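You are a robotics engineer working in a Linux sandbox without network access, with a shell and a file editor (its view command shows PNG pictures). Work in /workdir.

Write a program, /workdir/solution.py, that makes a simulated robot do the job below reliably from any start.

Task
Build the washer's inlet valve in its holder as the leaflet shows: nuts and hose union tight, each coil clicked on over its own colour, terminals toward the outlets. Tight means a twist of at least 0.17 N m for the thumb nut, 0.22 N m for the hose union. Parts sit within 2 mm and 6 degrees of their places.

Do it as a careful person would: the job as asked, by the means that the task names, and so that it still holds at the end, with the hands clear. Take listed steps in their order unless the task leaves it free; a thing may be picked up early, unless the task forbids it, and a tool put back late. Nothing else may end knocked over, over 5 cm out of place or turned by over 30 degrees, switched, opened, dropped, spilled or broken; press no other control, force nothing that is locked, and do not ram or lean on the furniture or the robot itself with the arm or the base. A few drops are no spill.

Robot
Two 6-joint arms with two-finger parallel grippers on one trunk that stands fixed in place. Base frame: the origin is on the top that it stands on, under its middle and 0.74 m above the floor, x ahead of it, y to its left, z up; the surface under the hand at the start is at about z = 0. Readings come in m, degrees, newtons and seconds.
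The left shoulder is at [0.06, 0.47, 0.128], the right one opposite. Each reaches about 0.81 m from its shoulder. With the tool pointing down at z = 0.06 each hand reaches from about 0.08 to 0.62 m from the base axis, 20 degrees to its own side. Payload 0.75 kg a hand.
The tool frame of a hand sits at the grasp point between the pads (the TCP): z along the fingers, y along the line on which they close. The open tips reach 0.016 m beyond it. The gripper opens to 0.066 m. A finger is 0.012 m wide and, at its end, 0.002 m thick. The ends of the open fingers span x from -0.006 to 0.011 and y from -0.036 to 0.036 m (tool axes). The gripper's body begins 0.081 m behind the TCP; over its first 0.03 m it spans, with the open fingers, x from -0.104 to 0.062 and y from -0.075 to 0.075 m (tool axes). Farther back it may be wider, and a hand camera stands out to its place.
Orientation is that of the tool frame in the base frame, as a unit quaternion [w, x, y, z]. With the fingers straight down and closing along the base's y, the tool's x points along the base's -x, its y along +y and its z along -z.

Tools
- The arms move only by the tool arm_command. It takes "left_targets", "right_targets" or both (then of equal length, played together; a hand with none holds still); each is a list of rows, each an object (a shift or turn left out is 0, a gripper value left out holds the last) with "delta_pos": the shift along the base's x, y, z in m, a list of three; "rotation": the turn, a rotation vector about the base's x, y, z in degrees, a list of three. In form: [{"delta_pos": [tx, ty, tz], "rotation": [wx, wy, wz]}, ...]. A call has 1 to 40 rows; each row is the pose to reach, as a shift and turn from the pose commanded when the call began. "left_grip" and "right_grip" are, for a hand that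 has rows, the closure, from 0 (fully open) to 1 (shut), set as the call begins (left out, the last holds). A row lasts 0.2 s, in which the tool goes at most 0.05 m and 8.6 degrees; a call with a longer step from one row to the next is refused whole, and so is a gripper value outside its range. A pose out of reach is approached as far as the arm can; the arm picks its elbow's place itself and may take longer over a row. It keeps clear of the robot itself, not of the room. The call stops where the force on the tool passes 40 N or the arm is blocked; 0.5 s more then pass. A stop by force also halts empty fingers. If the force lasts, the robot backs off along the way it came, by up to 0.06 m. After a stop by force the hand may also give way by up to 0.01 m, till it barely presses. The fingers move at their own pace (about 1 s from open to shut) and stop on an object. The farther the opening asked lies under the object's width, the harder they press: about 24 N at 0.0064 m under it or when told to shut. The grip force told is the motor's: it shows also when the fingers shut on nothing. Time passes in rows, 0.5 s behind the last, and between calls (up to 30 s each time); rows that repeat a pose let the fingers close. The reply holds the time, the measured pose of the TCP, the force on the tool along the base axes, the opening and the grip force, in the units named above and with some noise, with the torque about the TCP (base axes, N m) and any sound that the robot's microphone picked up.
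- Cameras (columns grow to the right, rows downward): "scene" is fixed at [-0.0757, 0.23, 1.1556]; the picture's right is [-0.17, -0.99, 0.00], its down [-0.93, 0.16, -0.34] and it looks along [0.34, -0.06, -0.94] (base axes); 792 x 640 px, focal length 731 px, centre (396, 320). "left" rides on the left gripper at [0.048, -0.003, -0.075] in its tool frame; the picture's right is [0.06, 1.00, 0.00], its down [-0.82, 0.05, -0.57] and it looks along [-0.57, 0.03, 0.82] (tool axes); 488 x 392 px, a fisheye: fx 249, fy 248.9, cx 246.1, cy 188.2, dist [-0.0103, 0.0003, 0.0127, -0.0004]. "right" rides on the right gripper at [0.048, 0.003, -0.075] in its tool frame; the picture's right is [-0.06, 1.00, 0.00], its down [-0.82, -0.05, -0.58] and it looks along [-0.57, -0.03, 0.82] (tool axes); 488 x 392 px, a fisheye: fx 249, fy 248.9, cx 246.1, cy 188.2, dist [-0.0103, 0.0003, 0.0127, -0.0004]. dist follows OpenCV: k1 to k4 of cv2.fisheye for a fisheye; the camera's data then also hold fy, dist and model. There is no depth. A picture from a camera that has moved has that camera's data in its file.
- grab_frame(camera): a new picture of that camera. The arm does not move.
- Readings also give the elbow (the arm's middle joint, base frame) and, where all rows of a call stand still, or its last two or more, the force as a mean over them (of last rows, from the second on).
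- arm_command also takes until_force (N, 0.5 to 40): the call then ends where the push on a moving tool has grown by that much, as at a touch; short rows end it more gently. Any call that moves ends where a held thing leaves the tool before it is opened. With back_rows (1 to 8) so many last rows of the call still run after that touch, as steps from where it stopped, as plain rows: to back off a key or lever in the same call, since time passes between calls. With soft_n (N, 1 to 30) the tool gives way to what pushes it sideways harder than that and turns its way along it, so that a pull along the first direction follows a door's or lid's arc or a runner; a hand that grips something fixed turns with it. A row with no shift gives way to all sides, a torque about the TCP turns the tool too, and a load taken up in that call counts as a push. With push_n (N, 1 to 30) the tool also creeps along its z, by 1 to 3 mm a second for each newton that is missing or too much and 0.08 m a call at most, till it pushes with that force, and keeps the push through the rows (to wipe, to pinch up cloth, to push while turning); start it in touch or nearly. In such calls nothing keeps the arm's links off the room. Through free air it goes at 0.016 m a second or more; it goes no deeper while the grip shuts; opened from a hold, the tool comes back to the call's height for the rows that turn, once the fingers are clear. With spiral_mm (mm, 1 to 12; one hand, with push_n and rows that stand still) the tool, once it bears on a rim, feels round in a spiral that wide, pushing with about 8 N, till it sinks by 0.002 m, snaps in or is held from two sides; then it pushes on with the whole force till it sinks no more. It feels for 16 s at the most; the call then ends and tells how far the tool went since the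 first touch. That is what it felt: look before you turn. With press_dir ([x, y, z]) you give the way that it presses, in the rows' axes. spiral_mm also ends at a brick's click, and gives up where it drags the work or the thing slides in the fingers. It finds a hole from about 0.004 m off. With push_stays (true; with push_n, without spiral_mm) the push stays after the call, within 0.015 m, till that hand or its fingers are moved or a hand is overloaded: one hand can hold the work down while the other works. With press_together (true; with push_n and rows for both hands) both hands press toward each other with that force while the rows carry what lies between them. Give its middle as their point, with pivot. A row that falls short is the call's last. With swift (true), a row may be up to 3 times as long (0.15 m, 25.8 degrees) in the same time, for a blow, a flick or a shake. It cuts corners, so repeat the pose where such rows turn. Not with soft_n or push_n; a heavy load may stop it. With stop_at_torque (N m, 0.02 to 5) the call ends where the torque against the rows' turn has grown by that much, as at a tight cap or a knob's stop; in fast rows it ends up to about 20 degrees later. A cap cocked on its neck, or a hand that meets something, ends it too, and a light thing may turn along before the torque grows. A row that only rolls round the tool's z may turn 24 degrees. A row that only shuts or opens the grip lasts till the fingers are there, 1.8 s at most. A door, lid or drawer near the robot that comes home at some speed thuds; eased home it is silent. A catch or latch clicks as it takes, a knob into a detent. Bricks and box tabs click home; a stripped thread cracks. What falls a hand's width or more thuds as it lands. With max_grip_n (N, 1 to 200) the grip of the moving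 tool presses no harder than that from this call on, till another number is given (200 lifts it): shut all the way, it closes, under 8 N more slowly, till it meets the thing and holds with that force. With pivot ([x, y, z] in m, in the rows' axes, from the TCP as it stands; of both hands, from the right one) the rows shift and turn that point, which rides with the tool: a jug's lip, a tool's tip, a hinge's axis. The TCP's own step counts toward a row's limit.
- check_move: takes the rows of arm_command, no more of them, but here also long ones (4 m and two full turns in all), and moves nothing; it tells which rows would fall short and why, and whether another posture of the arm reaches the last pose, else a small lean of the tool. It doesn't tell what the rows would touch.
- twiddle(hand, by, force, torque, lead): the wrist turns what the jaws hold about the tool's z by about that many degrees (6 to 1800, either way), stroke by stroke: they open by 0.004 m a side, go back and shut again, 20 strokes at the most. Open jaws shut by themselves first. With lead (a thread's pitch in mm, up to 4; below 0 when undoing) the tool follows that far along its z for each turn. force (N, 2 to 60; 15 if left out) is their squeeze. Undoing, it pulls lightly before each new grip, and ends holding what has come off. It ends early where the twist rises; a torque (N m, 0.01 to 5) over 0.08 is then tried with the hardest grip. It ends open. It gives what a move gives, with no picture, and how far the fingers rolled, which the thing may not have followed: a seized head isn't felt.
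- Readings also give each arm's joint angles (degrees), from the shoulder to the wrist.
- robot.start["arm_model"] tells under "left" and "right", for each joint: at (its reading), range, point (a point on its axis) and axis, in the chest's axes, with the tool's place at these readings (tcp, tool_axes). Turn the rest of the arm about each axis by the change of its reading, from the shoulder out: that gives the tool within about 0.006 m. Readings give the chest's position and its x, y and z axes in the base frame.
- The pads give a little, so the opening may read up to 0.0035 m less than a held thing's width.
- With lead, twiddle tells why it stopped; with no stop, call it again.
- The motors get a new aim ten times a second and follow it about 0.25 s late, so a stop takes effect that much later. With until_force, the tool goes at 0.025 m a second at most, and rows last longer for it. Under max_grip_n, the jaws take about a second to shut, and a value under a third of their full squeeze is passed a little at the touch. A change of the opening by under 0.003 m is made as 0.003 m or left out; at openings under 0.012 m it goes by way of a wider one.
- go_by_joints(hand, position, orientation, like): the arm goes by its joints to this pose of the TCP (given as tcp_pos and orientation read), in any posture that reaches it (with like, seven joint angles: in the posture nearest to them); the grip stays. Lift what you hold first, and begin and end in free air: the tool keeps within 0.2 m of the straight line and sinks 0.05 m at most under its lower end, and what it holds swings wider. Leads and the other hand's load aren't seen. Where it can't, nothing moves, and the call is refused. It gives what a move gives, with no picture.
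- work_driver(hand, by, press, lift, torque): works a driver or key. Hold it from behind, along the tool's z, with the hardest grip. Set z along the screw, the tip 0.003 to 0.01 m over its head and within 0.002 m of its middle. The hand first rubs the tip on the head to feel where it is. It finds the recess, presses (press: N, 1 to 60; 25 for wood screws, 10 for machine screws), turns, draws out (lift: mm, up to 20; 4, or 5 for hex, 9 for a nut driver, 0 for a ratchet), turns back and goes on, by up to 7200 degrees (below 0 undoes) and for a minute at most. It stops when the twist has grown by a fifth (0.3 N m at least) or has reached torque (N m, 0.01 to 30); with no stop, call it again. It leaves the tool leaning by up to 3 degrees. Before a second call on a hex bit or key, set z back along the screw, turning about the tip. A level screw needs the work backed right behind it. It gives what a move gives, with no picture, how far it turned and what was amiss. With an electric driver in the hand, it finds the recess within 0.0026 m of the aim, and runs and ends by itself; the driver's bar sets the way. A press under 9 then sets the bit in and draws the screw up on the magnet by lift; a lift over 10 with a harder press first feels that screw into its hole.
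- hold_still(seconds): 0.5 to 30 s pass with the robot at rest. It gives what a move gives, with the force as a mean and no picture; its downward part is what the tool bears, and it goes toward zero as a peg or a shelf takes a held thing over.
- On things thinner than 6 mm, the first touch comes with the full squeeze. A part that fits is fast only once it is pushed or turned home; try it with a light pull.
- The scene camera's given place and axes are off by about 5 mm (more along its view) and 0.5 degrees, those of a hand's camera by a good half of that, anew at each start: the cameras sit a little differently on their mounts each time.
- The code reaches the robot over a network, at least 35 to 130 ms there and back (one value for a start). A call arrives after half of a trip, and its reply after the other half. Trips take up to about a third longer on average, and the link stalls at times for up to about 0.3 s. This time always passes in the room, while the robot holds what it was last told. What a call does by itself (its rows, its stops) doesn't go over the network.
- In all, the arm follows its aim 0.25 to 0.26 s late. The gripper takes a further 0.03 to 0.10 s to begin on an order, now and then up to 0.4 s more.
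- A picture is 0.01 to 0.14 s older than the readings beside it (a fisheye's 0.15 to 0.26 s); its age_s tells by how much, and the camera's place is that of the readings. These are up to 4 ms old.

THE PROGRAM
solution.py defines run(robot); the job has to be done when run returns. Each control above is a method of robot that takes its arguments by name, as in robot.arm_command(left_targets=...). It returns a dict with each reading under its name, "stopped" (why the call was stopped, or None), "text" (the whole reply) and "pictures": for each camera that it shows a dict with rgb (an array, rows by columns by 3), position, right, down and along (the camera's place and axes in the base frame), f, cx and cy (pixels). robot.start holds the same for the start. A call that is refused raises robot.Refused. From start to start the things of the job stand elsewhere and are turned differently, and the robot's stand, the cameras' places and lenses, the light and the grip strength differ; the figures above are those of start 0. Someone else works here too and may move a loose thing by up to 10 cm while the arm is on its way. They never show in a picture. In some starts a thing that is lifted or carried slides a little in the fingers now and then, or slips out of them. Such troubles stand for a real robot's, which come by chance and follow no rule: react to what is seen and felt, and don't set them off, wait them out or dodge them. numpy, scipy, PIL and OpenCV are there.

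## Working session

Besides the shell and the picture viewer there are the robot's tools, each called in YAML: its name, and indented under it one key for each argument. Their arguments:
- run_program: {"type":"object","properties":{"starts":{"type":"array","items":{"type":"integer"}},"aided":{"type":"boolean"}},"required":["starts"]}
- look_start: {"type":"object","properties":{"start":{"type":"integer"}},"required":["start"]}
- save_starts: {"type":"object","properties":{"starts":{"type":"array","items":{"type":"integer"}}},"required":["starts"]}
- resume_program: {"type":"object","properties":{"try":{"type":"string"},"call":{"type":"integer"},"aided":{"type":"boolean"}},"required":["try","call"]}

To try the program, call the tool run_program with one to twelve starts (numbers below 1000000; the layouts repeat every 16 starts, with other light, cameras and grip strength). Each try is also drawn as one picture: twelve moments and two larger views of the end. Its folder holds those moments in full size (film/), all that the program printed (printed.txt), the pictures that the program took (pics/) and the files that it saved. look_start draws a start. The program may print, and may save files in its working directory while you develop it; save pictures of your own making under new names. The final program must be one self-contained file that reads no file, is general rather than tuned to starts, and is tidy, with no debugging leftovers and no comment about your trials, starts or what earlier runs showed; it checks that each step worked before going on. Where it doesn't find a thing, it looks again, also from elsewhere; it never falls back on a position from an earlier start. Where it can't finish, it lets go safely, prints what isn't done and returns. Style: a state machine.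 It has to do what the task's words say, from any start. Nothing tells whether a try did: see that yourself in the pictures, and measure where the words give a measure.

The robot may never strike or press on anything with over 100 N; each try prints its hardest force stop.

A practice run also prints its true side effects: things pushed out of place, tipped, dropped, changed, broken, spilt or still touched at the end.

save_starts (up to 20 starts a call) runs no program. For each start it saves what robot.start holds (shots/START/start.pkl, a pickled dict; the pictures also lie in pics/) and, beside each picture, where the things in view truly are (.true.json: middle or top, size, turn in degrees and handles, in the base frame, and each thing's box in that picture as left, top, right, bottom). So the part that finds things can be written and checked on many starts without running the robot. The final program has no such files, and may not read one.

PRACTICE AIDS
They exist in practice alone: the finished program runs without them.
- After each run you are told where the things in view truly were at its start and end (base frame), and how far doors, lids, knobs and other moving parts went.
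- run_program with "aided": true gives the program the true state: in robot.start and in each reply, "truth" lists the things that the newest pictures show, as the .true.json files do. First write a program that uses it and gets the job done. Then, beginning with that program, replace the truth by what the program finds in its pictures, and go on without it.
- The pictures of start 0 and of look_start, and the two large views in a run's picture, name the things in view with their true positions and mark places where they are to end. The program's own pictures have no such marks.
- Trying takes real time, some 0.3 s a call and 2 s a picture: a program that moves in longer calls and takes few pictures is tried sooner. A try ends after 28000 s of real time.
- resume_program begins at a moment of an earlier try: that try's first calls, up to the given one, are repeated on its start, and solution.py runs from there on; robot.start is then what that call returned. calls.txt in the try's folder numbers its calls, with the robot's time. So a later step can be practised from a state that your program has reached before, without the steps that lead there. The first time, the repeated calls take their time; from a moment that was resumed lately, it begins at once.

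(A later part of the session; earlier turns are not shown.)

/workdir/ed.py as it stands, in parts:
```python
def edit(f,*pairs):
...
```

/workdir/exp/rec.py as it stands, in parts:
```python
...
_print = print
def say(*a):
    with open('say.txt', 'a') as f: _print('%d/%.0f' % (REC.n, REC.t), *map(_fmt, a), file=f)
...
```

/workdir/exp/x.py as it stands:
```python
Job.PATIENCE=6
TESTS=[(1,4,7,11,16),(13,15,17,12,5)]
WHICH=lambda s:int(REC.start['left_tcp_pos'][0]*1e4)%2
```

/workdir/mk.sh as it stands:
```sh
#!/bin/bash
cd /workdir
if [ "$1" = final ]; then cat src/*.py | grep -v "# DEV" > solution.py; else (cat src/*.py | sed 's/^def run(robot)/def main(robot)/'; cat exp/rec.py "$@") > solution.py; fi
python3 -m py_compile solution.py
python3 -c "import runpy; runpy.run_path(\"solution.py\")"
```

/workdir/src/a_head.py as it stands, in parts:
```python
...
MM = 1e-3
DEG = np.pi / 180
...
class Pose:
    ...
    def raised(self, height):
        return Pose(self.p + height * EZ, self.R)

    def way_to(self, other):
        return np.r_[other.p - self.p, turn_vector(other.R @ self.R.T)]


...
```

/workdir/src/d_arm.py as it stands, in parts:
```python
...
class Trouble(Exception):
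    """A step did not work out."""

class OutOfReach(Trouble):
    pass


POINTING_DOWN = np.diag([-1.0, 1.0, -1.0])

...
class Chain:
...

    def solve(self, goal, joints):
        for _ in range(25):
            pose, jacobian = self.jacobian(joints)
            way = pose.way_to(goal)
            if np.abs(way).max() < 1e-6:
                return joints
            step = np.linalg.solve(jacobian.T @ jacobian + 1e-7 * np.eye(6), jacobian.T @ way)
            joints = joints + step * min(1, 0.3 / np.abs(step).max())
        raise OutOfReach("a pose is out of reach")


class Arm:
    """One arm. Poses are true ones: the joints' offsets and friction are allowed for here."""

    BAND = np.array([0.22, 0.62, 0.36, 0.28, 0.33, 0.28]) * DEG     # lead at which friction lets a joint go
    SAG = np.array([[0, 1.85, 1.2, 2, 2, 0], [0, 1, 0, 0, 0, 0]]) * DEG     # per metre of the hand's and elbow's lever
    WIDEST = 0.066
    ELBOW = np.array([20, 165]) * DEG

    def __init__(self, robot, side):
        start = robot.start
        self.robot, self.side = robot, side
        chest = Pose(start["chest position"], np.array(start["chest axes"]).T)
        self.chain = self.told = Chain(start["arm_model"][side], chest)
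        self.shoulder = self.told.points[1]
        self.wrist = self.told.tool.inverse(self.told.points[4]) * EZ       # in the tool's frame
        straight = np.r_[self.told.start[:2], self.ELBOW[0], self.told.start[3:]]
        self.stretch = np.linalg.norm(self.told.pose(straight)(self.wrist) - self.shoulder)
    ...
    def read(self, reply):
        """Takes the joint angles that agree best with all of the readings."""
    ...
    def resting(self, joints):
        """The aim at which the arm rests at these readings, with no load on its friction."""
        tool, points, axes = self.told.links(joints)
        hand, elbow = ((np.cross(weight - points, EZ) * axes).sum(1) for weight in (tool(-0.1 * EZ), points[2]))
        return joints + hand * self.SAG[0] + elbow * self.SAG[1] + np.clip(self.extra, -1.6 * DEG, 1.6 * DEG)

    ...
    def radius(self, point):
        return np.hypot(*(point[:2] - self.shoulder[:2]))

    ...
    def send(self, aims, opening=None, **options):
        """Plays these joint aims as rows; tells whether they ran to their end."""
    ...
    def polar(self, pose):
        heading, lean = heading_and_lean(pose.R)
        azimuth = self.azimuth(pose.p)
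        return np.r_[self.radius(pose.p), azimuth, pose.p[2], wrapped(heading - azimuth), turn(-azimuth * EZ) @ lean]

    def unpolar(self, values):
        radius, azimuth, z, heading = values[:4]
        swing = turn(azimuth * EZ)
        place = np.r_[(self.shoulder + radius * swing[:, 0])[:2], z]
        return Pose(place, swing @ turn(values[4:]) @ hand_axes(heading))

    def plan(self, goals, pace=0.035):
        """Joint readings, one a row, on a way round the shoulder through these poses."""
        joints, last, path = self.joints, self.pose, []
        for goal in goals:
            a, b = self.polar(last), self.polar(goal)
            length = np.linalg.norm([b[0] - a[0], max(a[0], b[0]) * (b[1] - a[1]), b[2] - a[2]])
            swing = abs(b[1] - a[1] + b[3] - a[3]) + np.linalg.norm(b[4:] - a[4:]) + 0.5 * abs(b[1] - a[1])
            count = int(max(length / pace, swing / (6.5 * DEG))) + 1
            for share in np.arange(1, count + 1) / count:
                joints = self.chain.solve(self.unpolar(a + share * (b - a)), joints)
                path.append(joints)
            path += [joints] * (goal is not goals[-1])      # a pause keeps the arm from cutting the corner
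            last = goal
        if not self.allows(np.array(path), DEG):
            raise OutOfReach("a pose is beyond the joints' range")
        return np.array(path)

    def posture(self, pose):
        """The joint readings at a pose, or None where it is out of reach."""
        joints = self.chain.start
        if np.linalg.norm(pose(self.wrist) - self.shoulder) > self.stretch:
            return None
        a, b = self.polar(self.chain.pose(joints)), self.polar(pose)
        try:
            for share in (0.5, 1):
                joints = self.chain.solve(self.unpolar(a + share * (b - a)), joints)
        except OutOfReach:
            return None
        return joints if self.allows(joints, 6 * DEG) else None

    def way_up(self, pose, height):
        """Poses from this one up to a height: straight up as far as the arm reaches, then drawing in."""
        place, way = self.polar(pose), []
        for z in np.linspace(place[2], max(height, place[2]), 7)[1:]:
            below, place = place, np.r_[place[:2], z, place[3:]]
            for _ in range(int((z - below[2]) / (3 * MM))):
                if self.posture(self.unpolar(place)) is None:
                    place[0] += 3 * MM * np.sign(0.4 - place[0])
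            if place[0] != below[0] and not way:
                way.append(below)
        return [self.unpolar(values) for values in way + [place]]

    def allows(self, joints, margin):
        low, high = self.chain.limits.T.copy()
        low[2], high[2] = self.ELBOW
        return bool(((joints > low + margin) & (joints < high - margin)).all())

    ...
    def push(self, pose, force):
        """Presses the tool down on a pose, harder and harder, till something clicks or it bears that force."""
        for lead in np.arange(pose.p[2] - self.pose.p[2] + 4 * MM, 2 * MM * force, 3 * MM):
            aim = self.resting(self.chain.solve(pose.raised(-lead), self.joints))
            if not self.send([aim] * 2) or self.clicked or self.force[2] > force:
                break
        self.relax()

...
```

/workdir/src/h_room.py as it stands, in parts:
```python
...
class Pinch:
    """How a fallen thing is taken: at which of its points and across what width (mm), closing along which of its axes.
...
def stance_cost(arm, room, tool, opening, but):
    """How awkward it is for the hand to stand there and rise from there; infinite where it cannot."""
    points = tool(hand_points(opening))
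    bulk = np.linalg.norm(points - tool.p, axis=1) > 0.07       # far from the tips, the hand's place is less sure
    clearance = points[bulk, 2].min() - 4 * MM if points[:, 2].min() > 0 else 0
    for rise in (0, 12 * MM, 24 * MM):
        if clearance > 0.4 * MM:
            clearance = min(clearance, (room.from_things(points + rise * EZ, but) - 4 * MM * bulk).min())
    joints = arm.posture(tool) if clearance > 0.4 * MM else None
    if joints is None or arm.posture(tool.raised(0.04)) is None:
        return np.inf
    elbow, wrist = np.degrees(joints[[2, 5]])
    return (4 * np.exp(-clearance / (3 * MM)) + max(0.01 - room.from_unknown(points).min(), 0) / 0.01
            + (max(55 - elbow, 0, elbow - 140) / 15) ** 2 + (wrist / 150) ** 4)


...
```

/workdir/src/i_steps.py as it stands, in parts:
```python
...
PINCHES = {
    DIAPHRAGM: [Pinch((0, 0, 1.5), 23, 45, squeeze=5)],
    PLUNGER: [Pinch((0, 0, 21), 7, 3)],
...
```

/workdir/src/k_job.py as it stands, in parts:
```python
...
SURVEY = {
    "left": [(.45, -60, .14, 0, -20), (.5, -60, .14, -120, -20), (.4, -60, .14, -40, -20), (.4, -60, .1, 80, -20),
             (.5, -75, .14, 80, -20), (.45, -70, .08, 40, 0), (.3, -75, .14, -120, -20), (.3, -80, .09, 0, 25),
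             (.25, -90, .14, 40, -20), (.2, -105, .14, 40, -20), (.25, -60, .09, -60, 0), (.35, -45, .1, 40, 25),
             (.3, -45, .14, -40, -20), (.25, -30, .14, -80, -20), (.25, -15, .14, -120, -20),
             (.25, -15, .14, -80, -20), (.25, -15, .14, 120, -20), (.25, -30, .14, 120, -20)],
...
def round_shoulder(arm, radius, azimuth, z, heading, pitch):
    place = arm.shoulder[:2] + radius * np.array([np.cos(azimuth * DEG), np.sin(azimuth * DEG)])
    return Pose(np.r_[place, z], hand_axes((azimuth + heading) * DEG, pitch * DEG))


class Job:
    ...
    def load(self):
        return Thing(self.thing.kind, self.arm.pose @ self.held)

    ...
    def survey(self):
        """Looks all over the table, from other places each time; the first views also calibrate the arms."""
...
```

```bash
cd /workdir; cat runs/031_start17/say.txt | cut -c1-190 | sed -n 14,90p
```

```text
108/199    cand coil [ 248.9 -167.8   -0. ] y-69.2 s0.71 0.71 [0.93 1.38 0.62]
108/199    cand coil [ 292.7 -262.8   -0. ] y-106.5 s0.69 0.74 [2.03 0.33 0.25]
108/199 found coil [299.3 -90.3   0.1] y-108.6 s0.75 coil [ 248.9 -167.8   -0. ] y-69.2 s0.71 coil [ 292.7 -262.8   -0. ] y-106.5 s0.69
108/199    cand hose union [ 380.5 -219.5   -0.3] y-0.0 s0.55 0.74 [1.13 0.89 0.76]
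108/199 found hose union [ 380.5 -219.5   -0.3] y-0.0 s0.55
108/199    cand thumb nut [ 373.9 -159.6    0.1] y-0.0 s0.69 0.91 [2.28 1.4  0.44]
108/199    cand thumb nut [366.  -92.5   0.1] y-0.0 s0.70 0.87 [2.61 1.71 0.69]
108/199 found thumb nut [ 373.9 -159.6    0.1] y-0.0 s0.69 thumb nut [366.  -92.5   0.1] y-0.0 s0.70
108/199    cand guide tube [347.1 387.1  -0.1] y-0.0 s0.77 0.77 [2.16 1.63 1.31]
108/199    cand guide tube [361.1 307.7  -0.1] y-0.0 s0.70 0.74 [2.08 1.57 1.26]
108/199    cand guide tube [373.2 254.   -0. ] y0.0 s0.69 0.70 [2.05 1.55 1.26]
108/199 found guide tube [347.1 387.1  -0.1] y-0.0 s0.77 guide tube [361.1 307.7  -0.1] y-0.0 s0.70 guide tube [373.2 254.   -0. ] y0.0 s0.69
108/199    cand diaphragm [288.  252.8  -0. ] y-0.0 s0.81 0.79 [0.11 0.12 0.16]
108/199    cand diaphragm [217.5 215.2   0. ] y-0.0 s0.72 0.75 [0.13 0.14 0.16]
108/199    cand diaphragm [155.1 366.6  -0. ] y-0.0 s0.69 0.65 [0.14 0.14 0.22]
108/199 found diaphragm [288.  252.8  -0. ] y-0.0 s0.81 diaphragm [217.5 215.2   0. ] y-0.0 s0.72 diaphragm [155.1 366.6  -0. ] y-0.0 s0.69
108/199    cand strainer [223.1 439.1   0.1] y0.0 s0.57 0.52 [0.46 0.54 0.97]
108/199 found strainer [223.1 439.1   0.1] y0.0 s0.57
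108/199    cand plunger [ 139.8 -109.4    5. ] y96.5 s0.53 0.30 [2.38 1.74 1.35]
108/199    cand plunger [ 144.5 -148.7    5. ] y96.5 s0.53 0.30 [2.25 1.63 1.26]
108/199    cand plunger [135.5 -69.3   5. ] y96.5 s0.52 0.30 [2.52 1.82 1.4 ]
108/199 found plunger [ 139.8 -109.4    5. ] y96.5 s0.53 plunger [ 144.5 -148.7    5. ] y96.5 s0.53 plunger [135.5 -69.3   5. ] y96.5 s0.52
108/199 == left diaphragm left 0.002326  r 0.30 0.42 lean 0.004821 0.24 tilt 0.004821 0.24
112/237 look diaphragm [217.7 215.2   0. ] y-45.0 s0.76 [0.2 -0.1 -0.0 | 0.0 -0.0 -0.0] 0.28
117/244 gripped 1 0.0064 7.90 0.52 [-0.6 0.3 0.4 | -0.1 0.1 -0.0] [-0.6 0.0 0.6 | 0.0 -1.9 0.0]
121/254 DROPPED 60 [138.21 131.3   82.66]
124/258 !! left diaphragm: a pose is beyond the joints' range
231/456    cand diaphragm [134.8  15.   11.7] y150.0 s0.58 0.48 [0.09 0.11 0.15]
231/456    cand diaphragm [ 502.1 -140.1   11.8] y-160.0 s0.45 0.40 [0.29 0.26 0.25]
231/456 found diaphragm [134.8  15.   11.7] y150.0 s0.58
231/456 FALLEN diaphragm [134.8  15.   11.7] y150.0 s0.58 113.00 [('diaphragm', [0.13, 0.012, 0.009], 67.0, 114)]
231/456 == left diaphragm right 2.63 relay r 0.49 0.39 lean 26.00 48.00 tilt 113.00 39.00
234/491 look diaphragm [135.2  15.3  11.7] y150.0 s0.49 [0.4 0.4 -0.0 | 0.0 0.0 0.0] 0.09226
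238/495 !! left diaphragm: the fingers did not get it
254/532    cand diaphragm [135.3  14.2  11.7] y150.0 s0.64 0.51 [0.07 0.07 0.09]
254/532 found diaphragm [135.3  14.2  11.7] y150.0 s0.64
254/532 FALLEN diaphragm [135.3  14.2  11.7] y150.0 s0.64 113.00 [('diaphragm', [0.13, 0.011, 0.009], 64.0, 114)]
254/532 == left diaphragm right 2.63 relay r 0.49 0.39 lean 26.00 48.00 tilt 113.00 39.00
258/550 look diaphragm [135.5  14.6  11.7] y150.0 s0.51 [0.2 0.4 -0.0 | -0.0 0.0 -0.0] 0.11
263/556 !! left diaphragm: the fingers did not get it
279/592    cand diaphragm [135.2  14.1  11.7] y150.0 s0.63 0.50 [0.05 0.06 0.09]
279/592 found diaphragm [135.2  14.1  11.7] y150.0 s0.63
279/592 FALLEN diaphragm [135.2  14.1  11.7] y150.0 s0.63 113.00 [('diaphragm', [0.13, 0.011, 0.009], 64.0, 114)]
279/592 == left diaphragm right 2.63 relay r 0.49 0.39 lean 26.00 48.00 tilt 113.00 39.00
283/610 look diaphragm [135.3  14.6  11.7] y150.0 s0.53 [0.1 0.5 -0.0 | -0.0 0.0 -0.0] 0.09777
287/614 !! left diaphragm: the fingers did not get it
290/620 FALLEN diaphragm [135.3  14.6  11.7] y150.0 s0.63 113.01 [('diaphragm', [0.13, 0.012, 0.009], 64.0, 114)]
290/620 !! TEST left diaphragm fell FAILED 99
290/620 == left plunger left 0.29  r 0.54 0.42 lean 0.06565 0.24 tilt 0.06565 0.24
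294/635 look plunger [135.8 -68.9   5. ] y-83.5 s0.65 [0.5 0.4 0.0 | -0.0 0.0 0.0] 0.65
308/651 gripped 10 0.0057 23.60 0.37 [-0.1 1.0 0.1 | 0.3 -0.1 -0.2] [0.0 0.0 0.1 | 0.0 0.1 0.0]
312/661 DROPPED 60 [138.95 130.47  82.57]
315/666 !! left plunger: a pose is beyond the joints' range
316/667 !! left plunger: the left arm was stopped: out of reach
317/668 !! left plunger: the left arm was stopped: out of reach
317/668 !! left plunger: a pose is beyond the joints' range
320/672 !! TEST left plunger never fell ok 99
320/672 == left guide tube left 0.0005606  r 0.38 0.42 lean 0.05227 0.24 tilt 0.05227 0.24
320/672 !! left guide tube: a pose is beyond the joints' range
323/677 !! left guide tube: a pose is beyond the joints' range
323/677 !! left guide tube: a pose is beyond the joints' range
323/677 !! left guide tube: a pose is beyond the joints' range
326/681 !! TEST left guide tube never fell ok 99
326/681 == left thumb nut right 0.009764 relay r 0.49 0.49 lean 0.005879 0 tilt 0.005879 0
326/681 !! left thumb nut: a pose is beyond the joints' range
329/686 !! left thumb nut: a pose is beyond the joints' range
329/686 !! left thumb nut: a pose is beyond the joints' range
329/686 !! left thumb nut: a pose is beyond the joints' range
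332/690 !! TEST left thumb nut never fell ok 99
332/690 == middle coil right 0.20 relay r 0.45 0.49 lean 0.007059 0 tilt 0.007059 0
332/690 !! middle coil: a pose is beyond the joints' range
335/694 !! middle coil: a pose is beyond the joints' range
335/694 !! middle coil: a pose is beyond the joints' range
335/694 !! middle coil: a pose is beyond the joints' range
338/698 !! TEST middle coil never fell ok 99
338/698 !! The valve is built.
338/698 !! end: a pose is beyond the joints' range
```

```bash
cd /workdir; cat off.py; cat ck.py; cat show.py; cat fs.py; cat runs/031_start18/printed.txt | cut -c1-200 | head -40; grep -v cand runs/031_start18/say.txt | cut -c1-190 | sed -n 10,90p
```

```text
# offline helpers: replay logs with the src code
import sys,pickle,glob,time,json
for f in sorted(glob.glob('/workdir/src/[a-y]_*.py')): exec(compile(open(f).read(),f,'exec'))
np.set_printoptions(precision=2,suppress=True,linewidth=200)
class Fake:
    def __init__(s,start): s.start=start
def load(run):
    d=pickle.load(open(glob.glob(f'/workdir/runs/{run}*/log.pkl')[0],'rb')); return d['start'],d['log']
def replay(run):
    """arms and the list of (n, view, following notes)"""
    start,log=load(run); r=Fake(start); arms={s:Arm(r,s) for s in('left','right')}; out=[]
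    for e in log:
        if e['call']=='note':
            if out: out[-1].notes.append(e)
            continue
        rep=e['reply']
        if 'left_tcp_pos' in rep:
            for a in arms.values(): a.read(rep)
        if e['call']=='grab_frame' and e['args']['camera']!='scene':
            c=e['args']['camera']; v=View(rep['pictures'][c],arms.get(c)); v.n=e['n']; v.notes=[]; v.pic=rep['pictures'][c]; out.append(v)
    return arms,out,log
# load a checkpoint offline: from ck import *; job,name=ck('014_start17',152)
from off import *
exec(open('/workdir/exp/rec.py').read())
from PIL import Image,ImageDraw
class _R: start=None; Refused=Exception
REC=Rec(_R())
def ck(folder,n=None):
    if n is None: n=max(int(f.split('/ck')[1].split('_')[0]) for f in glob.glob(f'/workdir/runs/{folder}*/ck*.pkl'))
    return restore(folder,n)
def run_views(folder,job):
    start,log=load(folder); A={a.side:a for a in job.arms}; V={}
    for e in log:
        if e['call']=='note': continue
        rep=e['reply']
        if 'left_tcp_pos' in rep:
            for a in A.values(): a.read(rep)
        if e['call']=='grab_frame' and e['args']['camera']!='scene':
            c=e['args']['camera']; V[e['n']]=View(rep['pictures'][c],A[c])
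    return V
def over(view,things,size=None,scale=3,centre=None):
    im=Image.fromarray(view.rgb).resize((view.rgb.shape[1]*scale,view.rgb.shape[0]*scale),Image.BICUBIC); d=ImageDraw.Draw(im); U=[]
    for t in things:
        P=t.pose(t.kind.edges(t.pose.inverse(view.pose.p))[0]); px,ok=in_sight(view,P,[o for o in things if o is not t]); U.append((px+.5)*scale-.5)
        for u,v in U[-1][ok]: d.rectangle([u-.5,v-.5,u+.5,v+.5],fill=(255,0,255))
    if size:
        c=(U[0].min(0)+U[0].max(0))/2; im=im.crop((int(c[0]-size/2),int(c[1]-size/2),int(c[0]-size/2)+size,int(c[1]-size/2)+size))
    return im
def sheet(ims,cols,out='/workdir/v/m.png'):
    w=max(i.width for i in ims);h=max(i.height for i in ims); W=Image.new('RGB',(w*cols,h*((len(ims)+cols-1)//cols)))
    for k,i in enumerate(ims): W.paste(i,((k%cols)*w,(k//cols)*h))
    W.save(out)
def fitdim(make,prm,groups,step=1.5,reaches=(3,2,1.5,1.5,1.5),free=(0,1,5)):
    """groups: [(pose,views,blockers)], poses free in given dofs"""
    names=list(prm); prm=dict(prm); poses=[g[0] for g in groups]; N=len(names)+6*len(groups)
    for reach in reaches:
        H=np.diag(np.r_[[1/2**2]*len(names),np.tile([1e3 if j in free else 1e13 for j in range(6)],len(groups))]); g=np.zeros(N)
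        for gi,(_,views,bl) in enumerate(groups):
            P=poses[gi]
            for v in views:
                eye=P.inverse(v.pose.p); sh=make(**prm); pts,ways=joined(p.edges(eye,step*MM) for p in sh); ok=~hidden(sh,eye,pts)
                px,s=in_sight(v,P(pts),bl); ok&=s
                if ok.sum()<6: continue
                al=v.pixels(P(pts+1e-5*ways))-px; nr=unit(al[:,::-1]*(1,-1)+1e-15); off,sure=nearest_edges(v,px[ok],nr[ok],reach)
                J=np.zeros((ok.sum(),N)); f=lambda q:((v.pixels(q)-px)*nr).sum(1)[ok]
                for j,k in enumerate(names):
                    q=joined(p.edges(eye,step*MM) for p in make(**{**prm,k:prm[k]+1e-3}))[0]
                    if len(q)==len(pts): J[:,j]=f(P(q))/1e-3
                for j in range(6):
                    e=np.eye(6)[j]*1e-6; J[:,len(names)+6*gi+j]=f(P.moved(e[:3],e[3:])(pts))/1e-6
                w=sure/(1+(off/(.3*reach+.2))**2)**2; H+=J.T@(J*w[:,None]); g+=J.T@(w*off)
        x=np.linalg.solve(H,g)
        for j,k in enumerate(names): prm[k]+=x[j]
        poses=[p.moved(y[:3],y[3:]) for p,y in zip(poses,x[len(names):].reshape(-1,6))]
    print({k:round(float(v),2) for k,v in prm.items()},[p.p*1000 for p in poses]); return prm,poses
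# show.py run n1 n2 ... : pictures taken at (or just before) these call numbers
import sys,glob,pickle
from PIL import Image,ImageDraw
import numpy as np
d=pickle.load(open(glob.glob(f'/workdir/runs/{sys.argv[1]}*/log.pkl')[0],'rb'))
P=[(e['n'],list(e['reply']['pictures'].values())[0]['rgb']) for e in d['log'] if e['call']=='grab_frame']
args=sys.argv[2:]; crop=None
if args[0]=='c': crop=(144,40,344,240); args=args[1:]
if args[0]=='C': crop=(94,20,394,320); args=args[1:]
ns=[]
for a in args:
    if '-' in a: lo,hi=map(int,a.split('-')); ns+=[n for n,_ in P if lo<=n<=hi]
    else: ns.append(int(a))
ims=[]
for n in ns:
    k,rgb=[p for p in P if p[0]<=n][-1]; im=Image.fromarray(rgb)
    if crop: im=im.crop(crop).resize((390,390),Image.BICUBIC)
    ImageDraw.Draw(im).text((3,3),str(k),fill='yellow'); ims.append(im)
cols=min(len(ims),5 if crop else 4); w=max(i.width for i in ims);h=max(i.height for i in ims); W=Image.new('RGB',(w*cols,h*((len(ims)+cols-1)//cols)))
for k,i in enumerate(ims): W.paste(i,((k%cols)*w,(k//cols)*h))
W.save('/workdir/v/m.png')
# fs.py RUN n : redo the search that began at checkpoint n, offline, then plan
exec(open('/workdir/off.py').read()); exec(open('/workdir/ck.py').read().replace('from off import *',''))
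say=lambda *a: _print(*map(_fmt,a))
run=sys.argv[1]; VV=None
for n in map(int,sys.argv[2:]):
    job,name=ck(run,n)
    if VV is None: VV=run_views(run,job)
    V=[v for k,v in VV.items() if n<k<=n+16][:4]; th=job.thing; job.room.things.remove(th); place=th.middle; job.thing=None; t0=time.time(); old=list(job.room.things)
    say=lambda *a: _print(*map(_fmt,a),*['tilt %.0f'%(x.pose.tilt/DEG) for x in a if isinstance(x,Thing)])
    print(job.take_stock(V,place[:2]+[[-.17],[.17]],place),'%.0f s'%(time.time()-t0)); t0=time.time()
    try: job.choose()
    except Trouble as e: print(e)
    print('%.0f s'%(time.time()-t0),job.route.goal.p)
    sheet([over(v,[job.thing],300) for v in V],4)
112 strainer: it is no longer where it was
251 strainer: a pose is beyond the joints' range
358 TEST strainer never fell FAILED 8
366 hose union: a pose is beyond the joints' range
373 hose union: a pose is beyond the joints' range
373 hose union: a pose is beyond the joints' range
373 hose union: a pose is beyond the joints' range
376 TEST hose union never fell ok 99
377 left coil: the right arm was stopped: out of reach
380 left coil: a pose is beyond the joints' range
491 TEST left coil fell ok 6
508 right thumb nut: a pose is beyond the joints' range
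509 right thumb nut: the right arm was stopped: out of reach
509 right thumb nut: a pose is beyond the joints' range
510 right thumb nut: the right arm was stopped: out of reach
513 TEST right thumb nut never fell ok 99
527 middle plunger: a pose is beyond the joints' range
527 middle plunger: a pose is beyond the joints' range
527 middle plunger: a pose is beyond the joints' range
527 middle plunger: a pose is beyond the joints' range
530 TEST middle plunger never fell ok 99
530 The valve is built.
530 end: a pose is beyond the joints' range
108/198 found diaphragm [299.8 267.4  -0. ] y0.0 s0.71 diaphragm [190.8 253.4  -0.1] y0.0 s0.72 diaphragm [160.5 343.5  -0.1] y0.0 s0.69
108/198 found strainer [215.6 463.7  -0. ] y-0.0 s0.46
108/198 found plunger [ 209.2 -191.7    5. ] y91.0 s0.64 plunger [ 208.  -111.8    5. ] y91.0 s0.63 plunger [ 208.5 -151.6    5. ] y91.0 s0.54
108/198 == strainer left 0.95  r 0.16 0.49 lean 0.004007 0.16 tilt 0.004007 0.16
112/237 look strainer [213.7 463.4  -0. ] y-0.0 s0.00 [-1.8 -0.3 -0.0 | -0.0 -0.0 -0.0] 0.004454
112/237 !! strainer: it is no longer where it was
234/474 found strainer [203.3 412.4   0. ] y-0.0 s0.44
234/474 == strainer left 0.99  r 0.15 0.49 lean 0.002248 0.16 tilt 0.002248 0.16
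238/512 look strainer [203.7 412.7   0. ] y-15.0 s0.54 [0.4 0.3 0.0 | 0.0 0.0 0.0] 0.29
244/518 gripped 2 0.0112 32.00 0.49 [0.3 0.0 0.5 | 0.1 0.4 -0.3] [-0.3 0.0 0.4 | 0.0 -0.3 -0.0]
248/531 DROPPED 60 [125.22 129.02  83.99]
251/535 !! strainer: a pose is beyond the joints' range
358/729 found strainer [129.4  86.5   8.1] y-73.5 s0.49
358/729 FALLEN strainer [129.4  86.5   8.1] y-73.5 s0.49 75.01 [('inlet strainer', [0.132, 0.074, 0.012], -166.0, 76)]
358/729 !! TEST strainer never fell FAILED 8
358/729 == hose union right 0.0007311 relay r 0.47 0.48 lean 0.09094 0 tilt 0.09094 0
361/765 look hose union [ 432.5 -188.2   -0.1] y45.0 s0.58 [-0.3 0.1 0.1 | -0.0 0.0 0.0] 0.21
365/769 gripped 0 0.0347 32.30 0.44 [0.8 0.3 -0.4 | -0.0 0.2 -0.1] [0.3 0.0 -1.0 | 0.2 -0.4 -0.0]
366/771 !! hose union: a pose is beyond the joints' range
370/783 DROPPED 60 [ 402.   -398.27   86.15]
373/788 !! hose union: a pose is beyond the joints' range
373/788 !! hose union: a pose is beyond the joints' range
373/788 !! hose union: a pose is beyond the joints' range
376/792 !! TEST hose union never fell ok 99
376/792 == left coil right 0.36 relay r 0.38 0.48 lean 0.02842 0 tilt 0.02842 0
377/794 !! left coil: the right arm was stopped: out of reach
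380/797 !! left coil: a pose is beyond the joints' range
487/990 found coil [ 345.1 -220.3   26. ] y95.8 s0.78
487/990 found hose union [ 393.7 -370.5   -0.1] y-0.0 s0.66
487/990 FALLEN coil [ 345.1 -220.3   26. ] y95.8 s0.78 179.98 [('red coil', [0.34, -0.221, 0.013], -84.0, 0)]
487/990 == left coil right 1.55 relay r 0.38 0.36 lean 48.00 40.00 tilt 179.98 92.00
491/1034 look coil [ 344.8 -220.2   26. ] y95.3 s0.67 [-0.3 0.1 0.0 | 0.0 0.0 -0.5] 0.80
491/1034 !! TEST left coil fell ok 6
491/1034 == right thumb nut right 1.04  r 0.58 0.52 lean 0.02774 0.16 tilt 0.02774 0.16
494/1042 look thumb nut [468.  -55.9   0.2] y60.0 s0.76 [-0.2 0.4 -0.0 | 0.0 -0.0 0.0] 0.44
501/1050 gripped 3 0.0203 31.50 0.63 [-1.9 0.2 1.4 | 0.1 -0.0 -0.1] [0.1 0.0 -0.7 | 0.0 -1.8 -0.0]
505/1061 DROPPED 60 [  89.72 -120.8    85.28]
508/1066 !! right thumb nut: a pose is beyond the joints' range
509/1068 !! right thumb nut: the right arm was stopped: out of reach
509/1068 !! right thumb nut: a pose is beyond the joints' range
510/1069 !! right thumb nut: the right arm was stopped: out of reach
513/1073 !! TEST right thumb nut never fell ok 99
513/1073 == middle plunger right 0.91  r 0.39 0.60 lean 15.07 14.90 tilt 0.07702 0.16
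516/1080 look plunger [ 207.5 -112.1    4.9] y61.0 s0.73 [-0.4 -0.1 -0.0 | -0.0 -0.0 -0.0] 0.73
520/1085 gripped 0 0.0056 31.80 0.40 [-1.2 0.8 0.5 | -0.2 -0.2 0.2] [0.0 -0.0 0.2 | -0.0 0.3 -0.0]
524/1095 DROPPED 60 [ 103.28 -121.36   83.75]
527/1099 !! middle plunger: a pose is beyond the joints' range
527/1099 !! middle plunger: a pose is beyond the joints' range
527/1099 !! middle plunger: a pose is beyond the joints' range
527/1099 !! middle plunger: a pose is beyond the joints' range
530/1103 !! TEST middle plunger never fell ok 99
530/1103 !! The valve is built.
530/1103 !! end: a pose is beyond the joints' range
```

```bash
cd /workdir; cat > t.py <<'E'
import pickle,numpy as np
np.set_printoptions(precision=1,suppress=True,linewidth=200)
L=pickle.load(open('runs/031_start17/log.pkl','rb'))
print(L['start']['arm_model']['left']['range'])
for e in L['log']:
    if e['n'] in list(range(119,127))+list(range(310,322))+[235,236,237,238,262]:
        r=e['reply']; s='left' if e['n']<200 or e['n']>300 else 'right'
        if s+'_joint angles' in r: print(e['n'],e['call'],r[s+'_joint angles'],np.array(r[s+'_tcp_pos'])*1000,r[s+'_opening'],r[s+'_grasp_force'],r.get('stopped'),[l[:200] for l in r['text'].split('\n') if not l.startswith(('left','right','chest','time','truth'))][:2])
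E
python3 t.py
```

```text
[[-175.0, 175.0], [-104.0, 70.0], [0.0, 0.0], [2.0, 178.0], [-175.0, 175.0], [-105.0, 126.0], [-175.0, 175.0]]
119 arm_command [77.3, -10.6, 0.0, 156.6, -1.3, -23.7, -2.0] [132.8 138.   78.2] 0.0064 7.4 None []
120 arm_command [77.3, -10.6, 0.0, 156.6, -0.2, -23.2, -2.9] [134.3 139.1  77.1] 0.0244 0.0 None []
121 hold_still [77.3, -10.6, 0.0, 156.5, -0.2, -23.2, -2.9] [134.3 138.9  77.5] 0.0244 0.1 None []
122 arm_command [77.1, -10.6, 0.0, 156.5, 0.2, -23.1, -3.3] [136.1 139.3  77.5] 0.0244 0.0 None []
123 arm_command [77.1, -10.6, 0.0, 156.5, 0.6, -23.0, -3.4] [136.4 139.3  77.4] 0.0244 0.1 None []
124 arm_command [77.1, -16.5, 0.0, 154.7, 2.1, -15.5, -4.7] [137.6 139.  101.3] 0.0244 0.1 None []
125 arm_command [54.5, 30.8, 0.0, 64.1, 3.5, 106.8, 8.0] [299.9 113.1 144.6] 0.066 0.1 None []
126 hold_still [54.5, 30.8, 0.0, 64.1, 3.5, 106.8, 8.0] [299.9 113.  144.7] 0.066 0.0 None []
235 arm_command [69.2, 31.0, 0.0, 90.1, 32.2, 61.7, 84.9] [138.5  -0.5  23.3] 0.033 0.1 None []
236 arm_command [69.2, 31.0, 0.0, 90.1, 32.2, 61.8, 84.9] [138.4  -0.7  23.5] 0.0186 1.1 None []
237 hold_still [69.2, 31.0, 0.0, 90.1, 32.2, 61.8, 84.9] [138.4  -0.7  23.5] 0.0186 0.9 None []
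262 hold_still [69.1, 30.9, 0.0, 90.1, 32.2, 61.9, 84.9] [138.6  -1.3  24.1] 0.0182 1.2 None []
310 arm_command [77.0, -10.3, 0.0, 156.5, -2.1, -23.8, -1.6] [134.  137.6  77.8] 0.0057 24.0 None []
311 arm_command [77.3, -10.3, 0.0, 156.5, 0.3, -23.6, -3.0] [134.9 138.1  77.2] 0.0187 0.1 None []
312 hold_still [77.3, -10.3, 0.0, 156.5, 0.3, -23.5, -3.1] [135.  138.   77.4] 0.0187 0.1 None []
313 arm_command [77.3, -10.3, 0.0, 156.4, 1.3, -23.5, -3.8] [136.4 138.2  77.3] 0.0187 0.1 None []
314 arm_command [77.3, -10.3, 0.0, 156.4, 1.3, -23.5, -3.8] [136.4 138.2  77.4] 0.0187 0.1 None []
315 arm_command [77.1, -16.7, 0.0, 154.6, 2.0, -16.1, -4.1] [138.  137.2 104.5] 0.0187 0.0 None []
316 arm_command [76.0, -16.7, 0.0, 148.4, 17.5, -3.2, -21.7] [148.1 130.7 107.8] 0.0657 0.1 None []
317 arm_command [75.7, -16.6, 0.0, 147.8, 23.3, -2.0, -26.8] [149.6 130.5 107.9] 0.0657 0.0 None []
318 arm_command [75.7, -16.6, 0.0, 147.8, 23.0, -2.0, -26.5] [149.7 130.3 108.1] 0.0657 0.0 None []
319 arm_command [75.7, -16.6, 0.0, 147.8, 23.0, -1.9, -26.5] [149.7 130.1 108.3] 0.0657 0.0 None []
320 arm_command [75.6, -16.5, 0.0, 147.7, 24.4, -1.9, -27.8] [150.1 129.5 108.4] 0.0657 0.0 None []
321 arm_command [75.6, -16.3, 0.0, 147.6, 26.2, -1.8, -29.7] [150.8 129.5 107.2] 0.0657 0.1 None []
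```

```bash
cd /workdir; python3 show.py 031_start17 C 234 238 258 263 117
```

```text
(no output)
```

View /workdir/v/m.png

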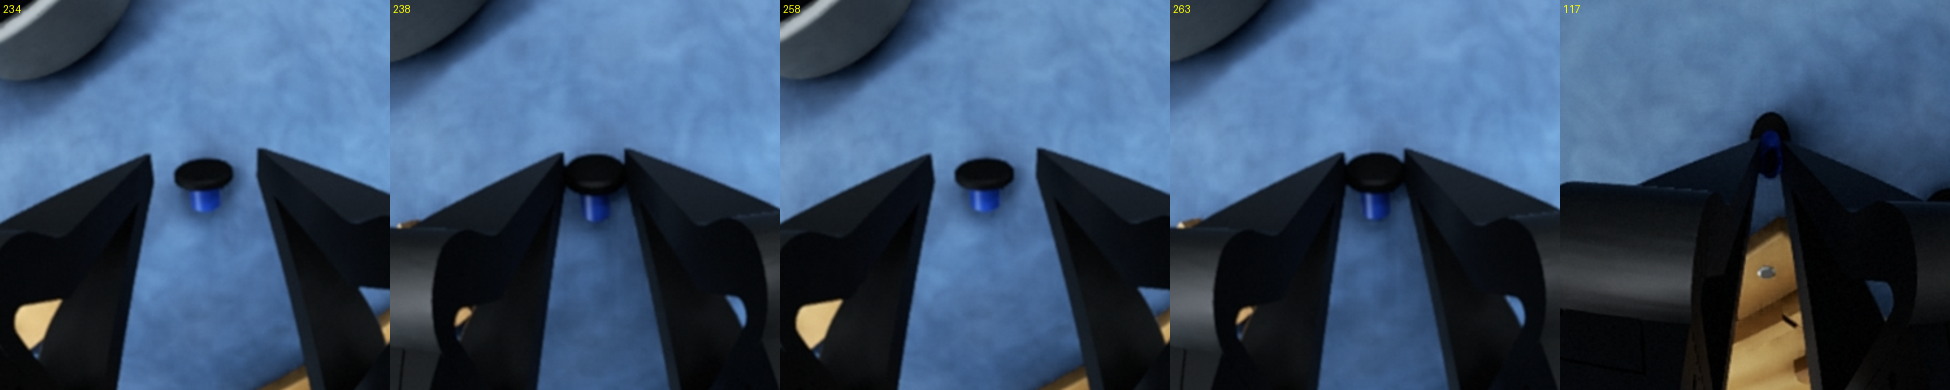

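```bash
cd /workdir; cat ed.py
cat > t.py <<'E'
from ed import edit
edit('src/d_arm.py',
('''    ELBOW = np.array([20, 165]) * DEG
''','''    ELBOW = np.array([20, 165]) * DEG
    WRIST_BEND = 10 * DEG       # the least: a straight wrist cannot follow every turn
'''),
(('    def plan(self, goals','    def posture(self'),'''    def plan(self, goals, pace):
        """Joint readings, one a row, on a way through these poses."""
        path = [self.joints]
        for goal in goals:
            path += self.arc(path[-1], goal, pace) or self.swing(path[-1], goal, pace)
            path += path[-1:] * (goal is not goals[-1])     # a pause keeps the arm from cutting the corner
        return np.array(path[1:])

    def arc(self, joints, goal, pace):
        """The way round the shoulder to a pose, or None where the arm cannot follow it."""
        a, b, path = self.polar(self.chain.pose(joints)), self.polar(goal), []
        length = np.linalg.norm([b[0] - a[0], max(a[0], b[0]) * (b[1] - a[1]), b[2] - a[2]])
        angle = abs(b[1] - a[1] + b[3] - a[3]) + np.linalg.norm(b[4:] - a[4:]) + 0.5 * abs(b[1] - a[1])
        count = int(max(length / pace, angle / (6.5 * DEG))) + 1
        for share in np.arange(1, count + 1) / count:
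            before, joints = joints, self.chain.solve(self.unpolar(a + share * (b - a)), joints)
            if joints is None or not self.allows(joints, DEG) or np.abs(joints - before).max() > 20 * DEG:
                return None
            path.append(joints)
        return path

    def swing(self, joints, goal, pace):
        """The way to a pose with each joint turning evenly."""
        end = self.posture(goal)
        if end is None:
            raise Trouble("a pose is out of the %s arm's reach" % self.side)
        say("SWING", np.degrees(joints).round().tolist(), np.degrees(end).round().tolist())  # DEV
        change = np.abs(end - joints)
        count = int(max(change @ self.LEVERS / pace, change.sum() / (6.5 * DEG))) + 1
        return list(np.linspace(joints, end, count + 1)[1:])

'''),
('''        try:
            for share in (0.5, 1):
                joints = self.chain.solve(self.unpolar(a + share * (b - a)), joints)
        except OutOfReach:
            return None
''','''        for share in (0.5, 1):
            joints = self.chain.solve(self.unpolar(a + share * (b - a)), joints)
            if joints is None:
                return None
'''),
('''    def solve(self, goal, joints):
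''','''    def solve(self, goal, joints):
        """The joint angles near these that give a pose, or None."""
'''),
('''        raise OutOfReach("a pose is out of reach")
''','''        return None
'''),
('''class OutOfReach(Trouble):
    pass


''',''),
(('    def way_up(self','    def allows('),'''    def way_up(self, pose, height):
        """Poses from this one up to a height: straight up as far as the arm reaches, then toward an easier posture."""
        place, way = self.polar(pose), []
        for z in np.linspace(place[2], max(height, place[2]), 7)[1:]:
            below, place = place, np.r_[place[:2], z, place[3:]]
            for step in range(30 * bool(z > below[2])):
                pose = self.unpolar(place)
                if self.posture(pose) is not None:
                    break
                place[0] += 3 * MM * np.sign(0.38 - self.radius(pose(self.wrist)))
                place[3:] *= 1 if 3 * MM * step < z - below[2] else 0.97
            if place[0] != below[0] and not way:
                way.append(below)
        return [self.unpolar(values) for values in way + [place]]

'''),
('''        low[2], high[2] = self.ELBOW
''','''        (low[2], high[2]), low[4] = self.ELBOW, self.WRIST_BEND
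'''),
('''    WIDEST = 0.066
''','''    LEVERS = np.array([0.65, 0.65, 0.5, 0.2, 0.2, 0])       # the farthest that the TCP gets from each axis
    WIDEST = 0.066
'''),
('''            aim = self.resting(self.chain.solve(pose.raised(-lead), self.joints))
            if not self.send([aim] * 2) or self.clicked or self.force[2] > force:
''','''            joints = self.chain.solve(pose.raised(-lead), self.joints)
            if joints is None or not self.send([self.resting(joints)] * 2) or self.clicked or self.force[2] > force:
'''))
edit('src/i_steps.py',('Pinch((0, 0, 1.5), 23, 45, squeeze=5)','Pinch((0, 0, 1.5), 23, 45, squeeze=11)'))
E
python3 t.py; grep -n "OutOfReach\|\.solve(" src/*.py | grep -v linalg; cat rm.py; cat sv.py
```

```text
def edit(f,*pairs):
    s=open(f).read()
    for a,b in pairs:
        if isinstance(a,tuple):
            i=s.index(a[0]); j=s.index(a[1],i); s=s[:i]+b+s[j:]
        else:
            assert a in s,(f,a); s=s.replace(a,b)
    open(f,'w').write(s)
src/d_arm.py:101:        self.aim = self.told.solve(Pose(self.told.pose(self.aim).p, POINTING_DOWN), self.aim)
src/d_arm.py:197:            before, joints = joints, self.chain.solve(self.unpolar(a + share * (b - a)), joints)
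src/d_arm.py:220:            joints = self.chain.solve(self.unpolar(a + share * (b - a)), joints)
src/d_arm.py:317:            joints = self.chain.solve(pose.raised(-lead), self.joints)
# offline: take_stock + choose for every step on the saved surveys
exec(open("/workdir/off.py").read()); exec(open("/workdir/sv.py").read().replace("from off import *",""))
exec(open('/workdir/exp/rec.py').read())
class _R: start=None; Refused=Exception
REC=Rec(_R())
def job_of(s):
    A,V=survey(s); j=object.__new__(Job); j.arms=A; j.arm=A[0]; j.room,j.built,j.todo=Room(),[],list(STEPS); j.surveys=1; j.thing=j.held=None; j.rings=['red','yellow','green']
    ok=j.take_stock(V,TABLE); j.room.map_table(V); return j,ok
if __name__=='__main__':
  _say=say
  for s in map(int,sys.argv[1:]):
    t0=time.time(); say=lambda *a:0; j,ok=job_of(s); print('start',s,ok,'%.0f s'%(time.time()-t0)); out=[]
    while j.todo:
        t0=time.time()
        try: j.choose()
        except Trouble as e: out.append('%s: %s'%(j.todo.pop(0).name,e)); continue
        r=j.route; out.append('%s %s%.1f%s(%d)%s'%(j.step.kind.name[-5:],r.arm.side[0],r.cost,'R'*r.relay,heading_and_lean(r.hold.R)[1][:2].round(2).__abs__().max()/DEG,'[%.0fs]'%(time.time()-t0) if time.time()-t0>3 else '')); j.thing.pose=r.goal
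        if not r.relay: j.built.append(j.thing); j.todo.pop(0); j.thing=None
        if len(out)>30: break
    print('  '+'; '.join(out),flush=True)
from off import *
import os
from PIL import Image,ImageDraw
STARTS=[17,18,19,20,22,23,24,26,27,28,30,31]
def survey(s):
    arms,V,log=replay(f'012_start{s}'); A=[arms['left'],arms['right']]; f=f'/workdir/v/cal{s}.pkl'
    if os.path.exists(f):
        for a,e in zip(A,pickle.load(open(f,'rb'))): a.chain,a.mount=with_errors(a,e)
        for v in V: v.place()
        for a in A: a.table_colour=table_colour([v for v in V if v.arm is a])
    else:
        n=calibrate(A,V); e,w,size=calibrate.info; pickle.dump(e,open(f,'wb'))
        print(s,n,'%.2f'%np.median(size),*[f'| {np.degrees(y[:6])} {np.degrees(y[9:11])} {y[11:14]*1000}' for y in e])
    return A,V
def truth(s):
    T={}
    for c in('scene','left','right'):
        for t in json.load(open(f'/workdir/shots/{s}/pics/000_{c}.true.json'))['things']: T[tuple(t['centre'])]=t
    return list(T.values())
def sheet(ims,cols,out='/workdir/v/m.png'):
    w=max(i.width for i in ims);h=max(i.height for i in ims); W=Image.new('RGB',(w*cols,h*((len(ims)+cols-1)//cols)))
    for k,i in enumerate(ims): W.paste(i,((k%cols)*w,(k//cols)*h))
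    W.save(out)
```

```bash
cd /workdir; cat > t.py <<'E'
from ed import edit
edit('src/d_arm.py',
('def posture(self, pose):','def posture(self, pose, margin=6 * DEG):'),
('return joints if self.allows(joints, 6 * DEG) else None','return joints if self.allows(joints, margin) else None'),
('end = self.posture(goal)','end = self.posture(goal, DEG)'),
('''                if self.posture(pose) is not None:
                    break
                place[0]''','''                if self.posture(pose, 3 * DEG) is not None:
                    break
                place[0]'''))
E
python3 t.py; echo "" > exp/x.py; ./mk.sh exp/x.py; cat > t2.py <<'E'
exec(open('rm.py').read().split("if __name__")[0])
say=lambda *a: _print(*map(_fmt,a)) if a[0]=='SWING' else 0
A,V=survey(17)
rng=np.random.default_rng(0)
# survey poses all plannable? random steep poses: way_up + travel
for a in A:
    print(a.side,[a.posture(round_shoulder(a,*p)) is not None for p in SURVEY[a.side]].count(False))
    P=[]
    while len(P)<60:
        p=round_shoulder(a,rng.uniform(.13,.62),rng.uniform(-100,-10)*(1 if a.side=='left' else -1),.012,rng.uniform(-170,170),rng.choice([0,0,-25,35,-46,54,48]))
        if a.posture(p) is not None and a.posture(p.raised(.04)) is not None: P.append(p)
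    bad=0; low=[]
    for p,q in zip(P,P[1:]):
        a.joints=a.posture(p)
        try:
            u,d=a.way_up(p,.15),a.way_up(q,.15)[::-1]
            path=a.plan([*u,*d,q],.035)
            T=[a.chain.pose(j) for j in path]; st=np.array([x.way_to(y) for x,y in zip(T,T[1:])])
            far=[t.p[2] for t in T if min(np.linalg.norm((t.p-x.p)[:2]) for x in (p,q))>.12]
            low.append(min(far+[1]))
            if np.linalg.norm(st[:,:3],axis=1).max()>.046 or np.linalg.norm(st[:,3:],axis=1).max()>8*DEG: print('step',np.linalg.norm(st[:,:3],axis=1).max(),np.linalg.norm(st[:,3:],axis=1).max()/DEG)
        except Trouble as e: bad+=1; print(e)
    print(bad,np.sort(low)[:6])
E
python3 t2.py; python3 rm.py 17 22
```

```text
left 0
SWING [-3.0, -28.0, 144.0, 45.0, 32.0, 115.0] [-3.0, 0.0, 156.0, 129.0, 29.0, 23.0]
SWING [-3.0, 0.0, 156.0, 129.0, 29.0, 23.0] [-3.0, -28.0, 144.0, 45.0, 32.0, 115.0]
SWING [44.0, -23.0, 140.0, 47.0, 31.0, 111.0] [44.0, 3.0, 152.0, 125.0, 28.0, 26.0]
SWING [44.0, 3.0, 152.0, 125.0, 28.0, 26.0] [44.0, -23.0, 140.0, 47.0, 31.0, 111.0]
SWING [88.0, -11.0, 135.0, -72.0, 14.0, 77.0] [88.0, 14.0, 142.0, -157.0, 32.0, 165.0]
SWING [88.0, 14.0, 142.0, -157.0, 32.0, 165.0] [88.0, -11.0, 135.0, -72.0, 14.0, 77.0]
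SWING [88.0, -11.0, 135.0, -72.0, 14.0, 77.0] [65.0, 9.0, 106.0, 28.0, 104.0, 34.0]
0 [0.1  0.15 0.15 0.15 0.15 0.15]
right 0
0 [0.15 0.15 0.15 0.15 0.15 0.15]
start 17 True 39 s
  body l1.4(9); hragm l2.7(0)[5s]; hragm l2.7(0)[3s]; hragm l3.7(14); unger l0.6(0); unger l1.3(14); unger r1.2(0)[3s];  tube l0.3(0);  tube l0.3(0);  tube l0.3(0); plate r2.9(14); b nut r1.5R(0); b nut l1.5(0); b nut r1.5(0); ainer l1.4(14); seal r1.9R(0); seal l1.7(0); union r0.4R(0); union l0.4(0); coil r0.7R(0); coil l0.6(0); coil r2.3R(0); coil l2.2(0); coil r3.0(0)
start 22 True 38 s
  body l1.0(0); hragm l2.7(0)[6s]; hragm l2.7(0)[4s]; hragm l2.7(0)[3s]; unger r1.6(14)[4s]; unger r1.3(14)[4s]; unger r0.6(0);  tube l0.3(0);  tube l0.3(0);  tube l0.4(0); plate r4.3(14); b nut r1.5R(0); b nut l1.5(0); b nut r1.5(0); ainer l1.2(0); seal r2.0R(0); seal l1.7(0); union r0.4R(0); union l0.4(0); coil l1.9(0); coil r2.3R(0); coil l2.2(0); coil r2.2(0)
```

```bash
cd /workdir; cat > t.py <<'E'
from ed import edit
edit('src/h_room.py',
('''    elbow, wrist = np.degrees(joints[[2, 5]])
''','''    elbow, bend, wrist = np.degrees(joints[[2, 4, 5]])
'''),
('''(max(55 - elbow, 0, elbow - 140) / 15) ** 2 + (wrist / 150) ** 4)''','''(max(55 - elbow, 0, elbow - 140, 40 - bend) / 15) ** 2 + (wrist / 150) ** 4)'''))
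E
python3 t.py; ./mk.sh exp/x.py
```

```text
(no output)
```

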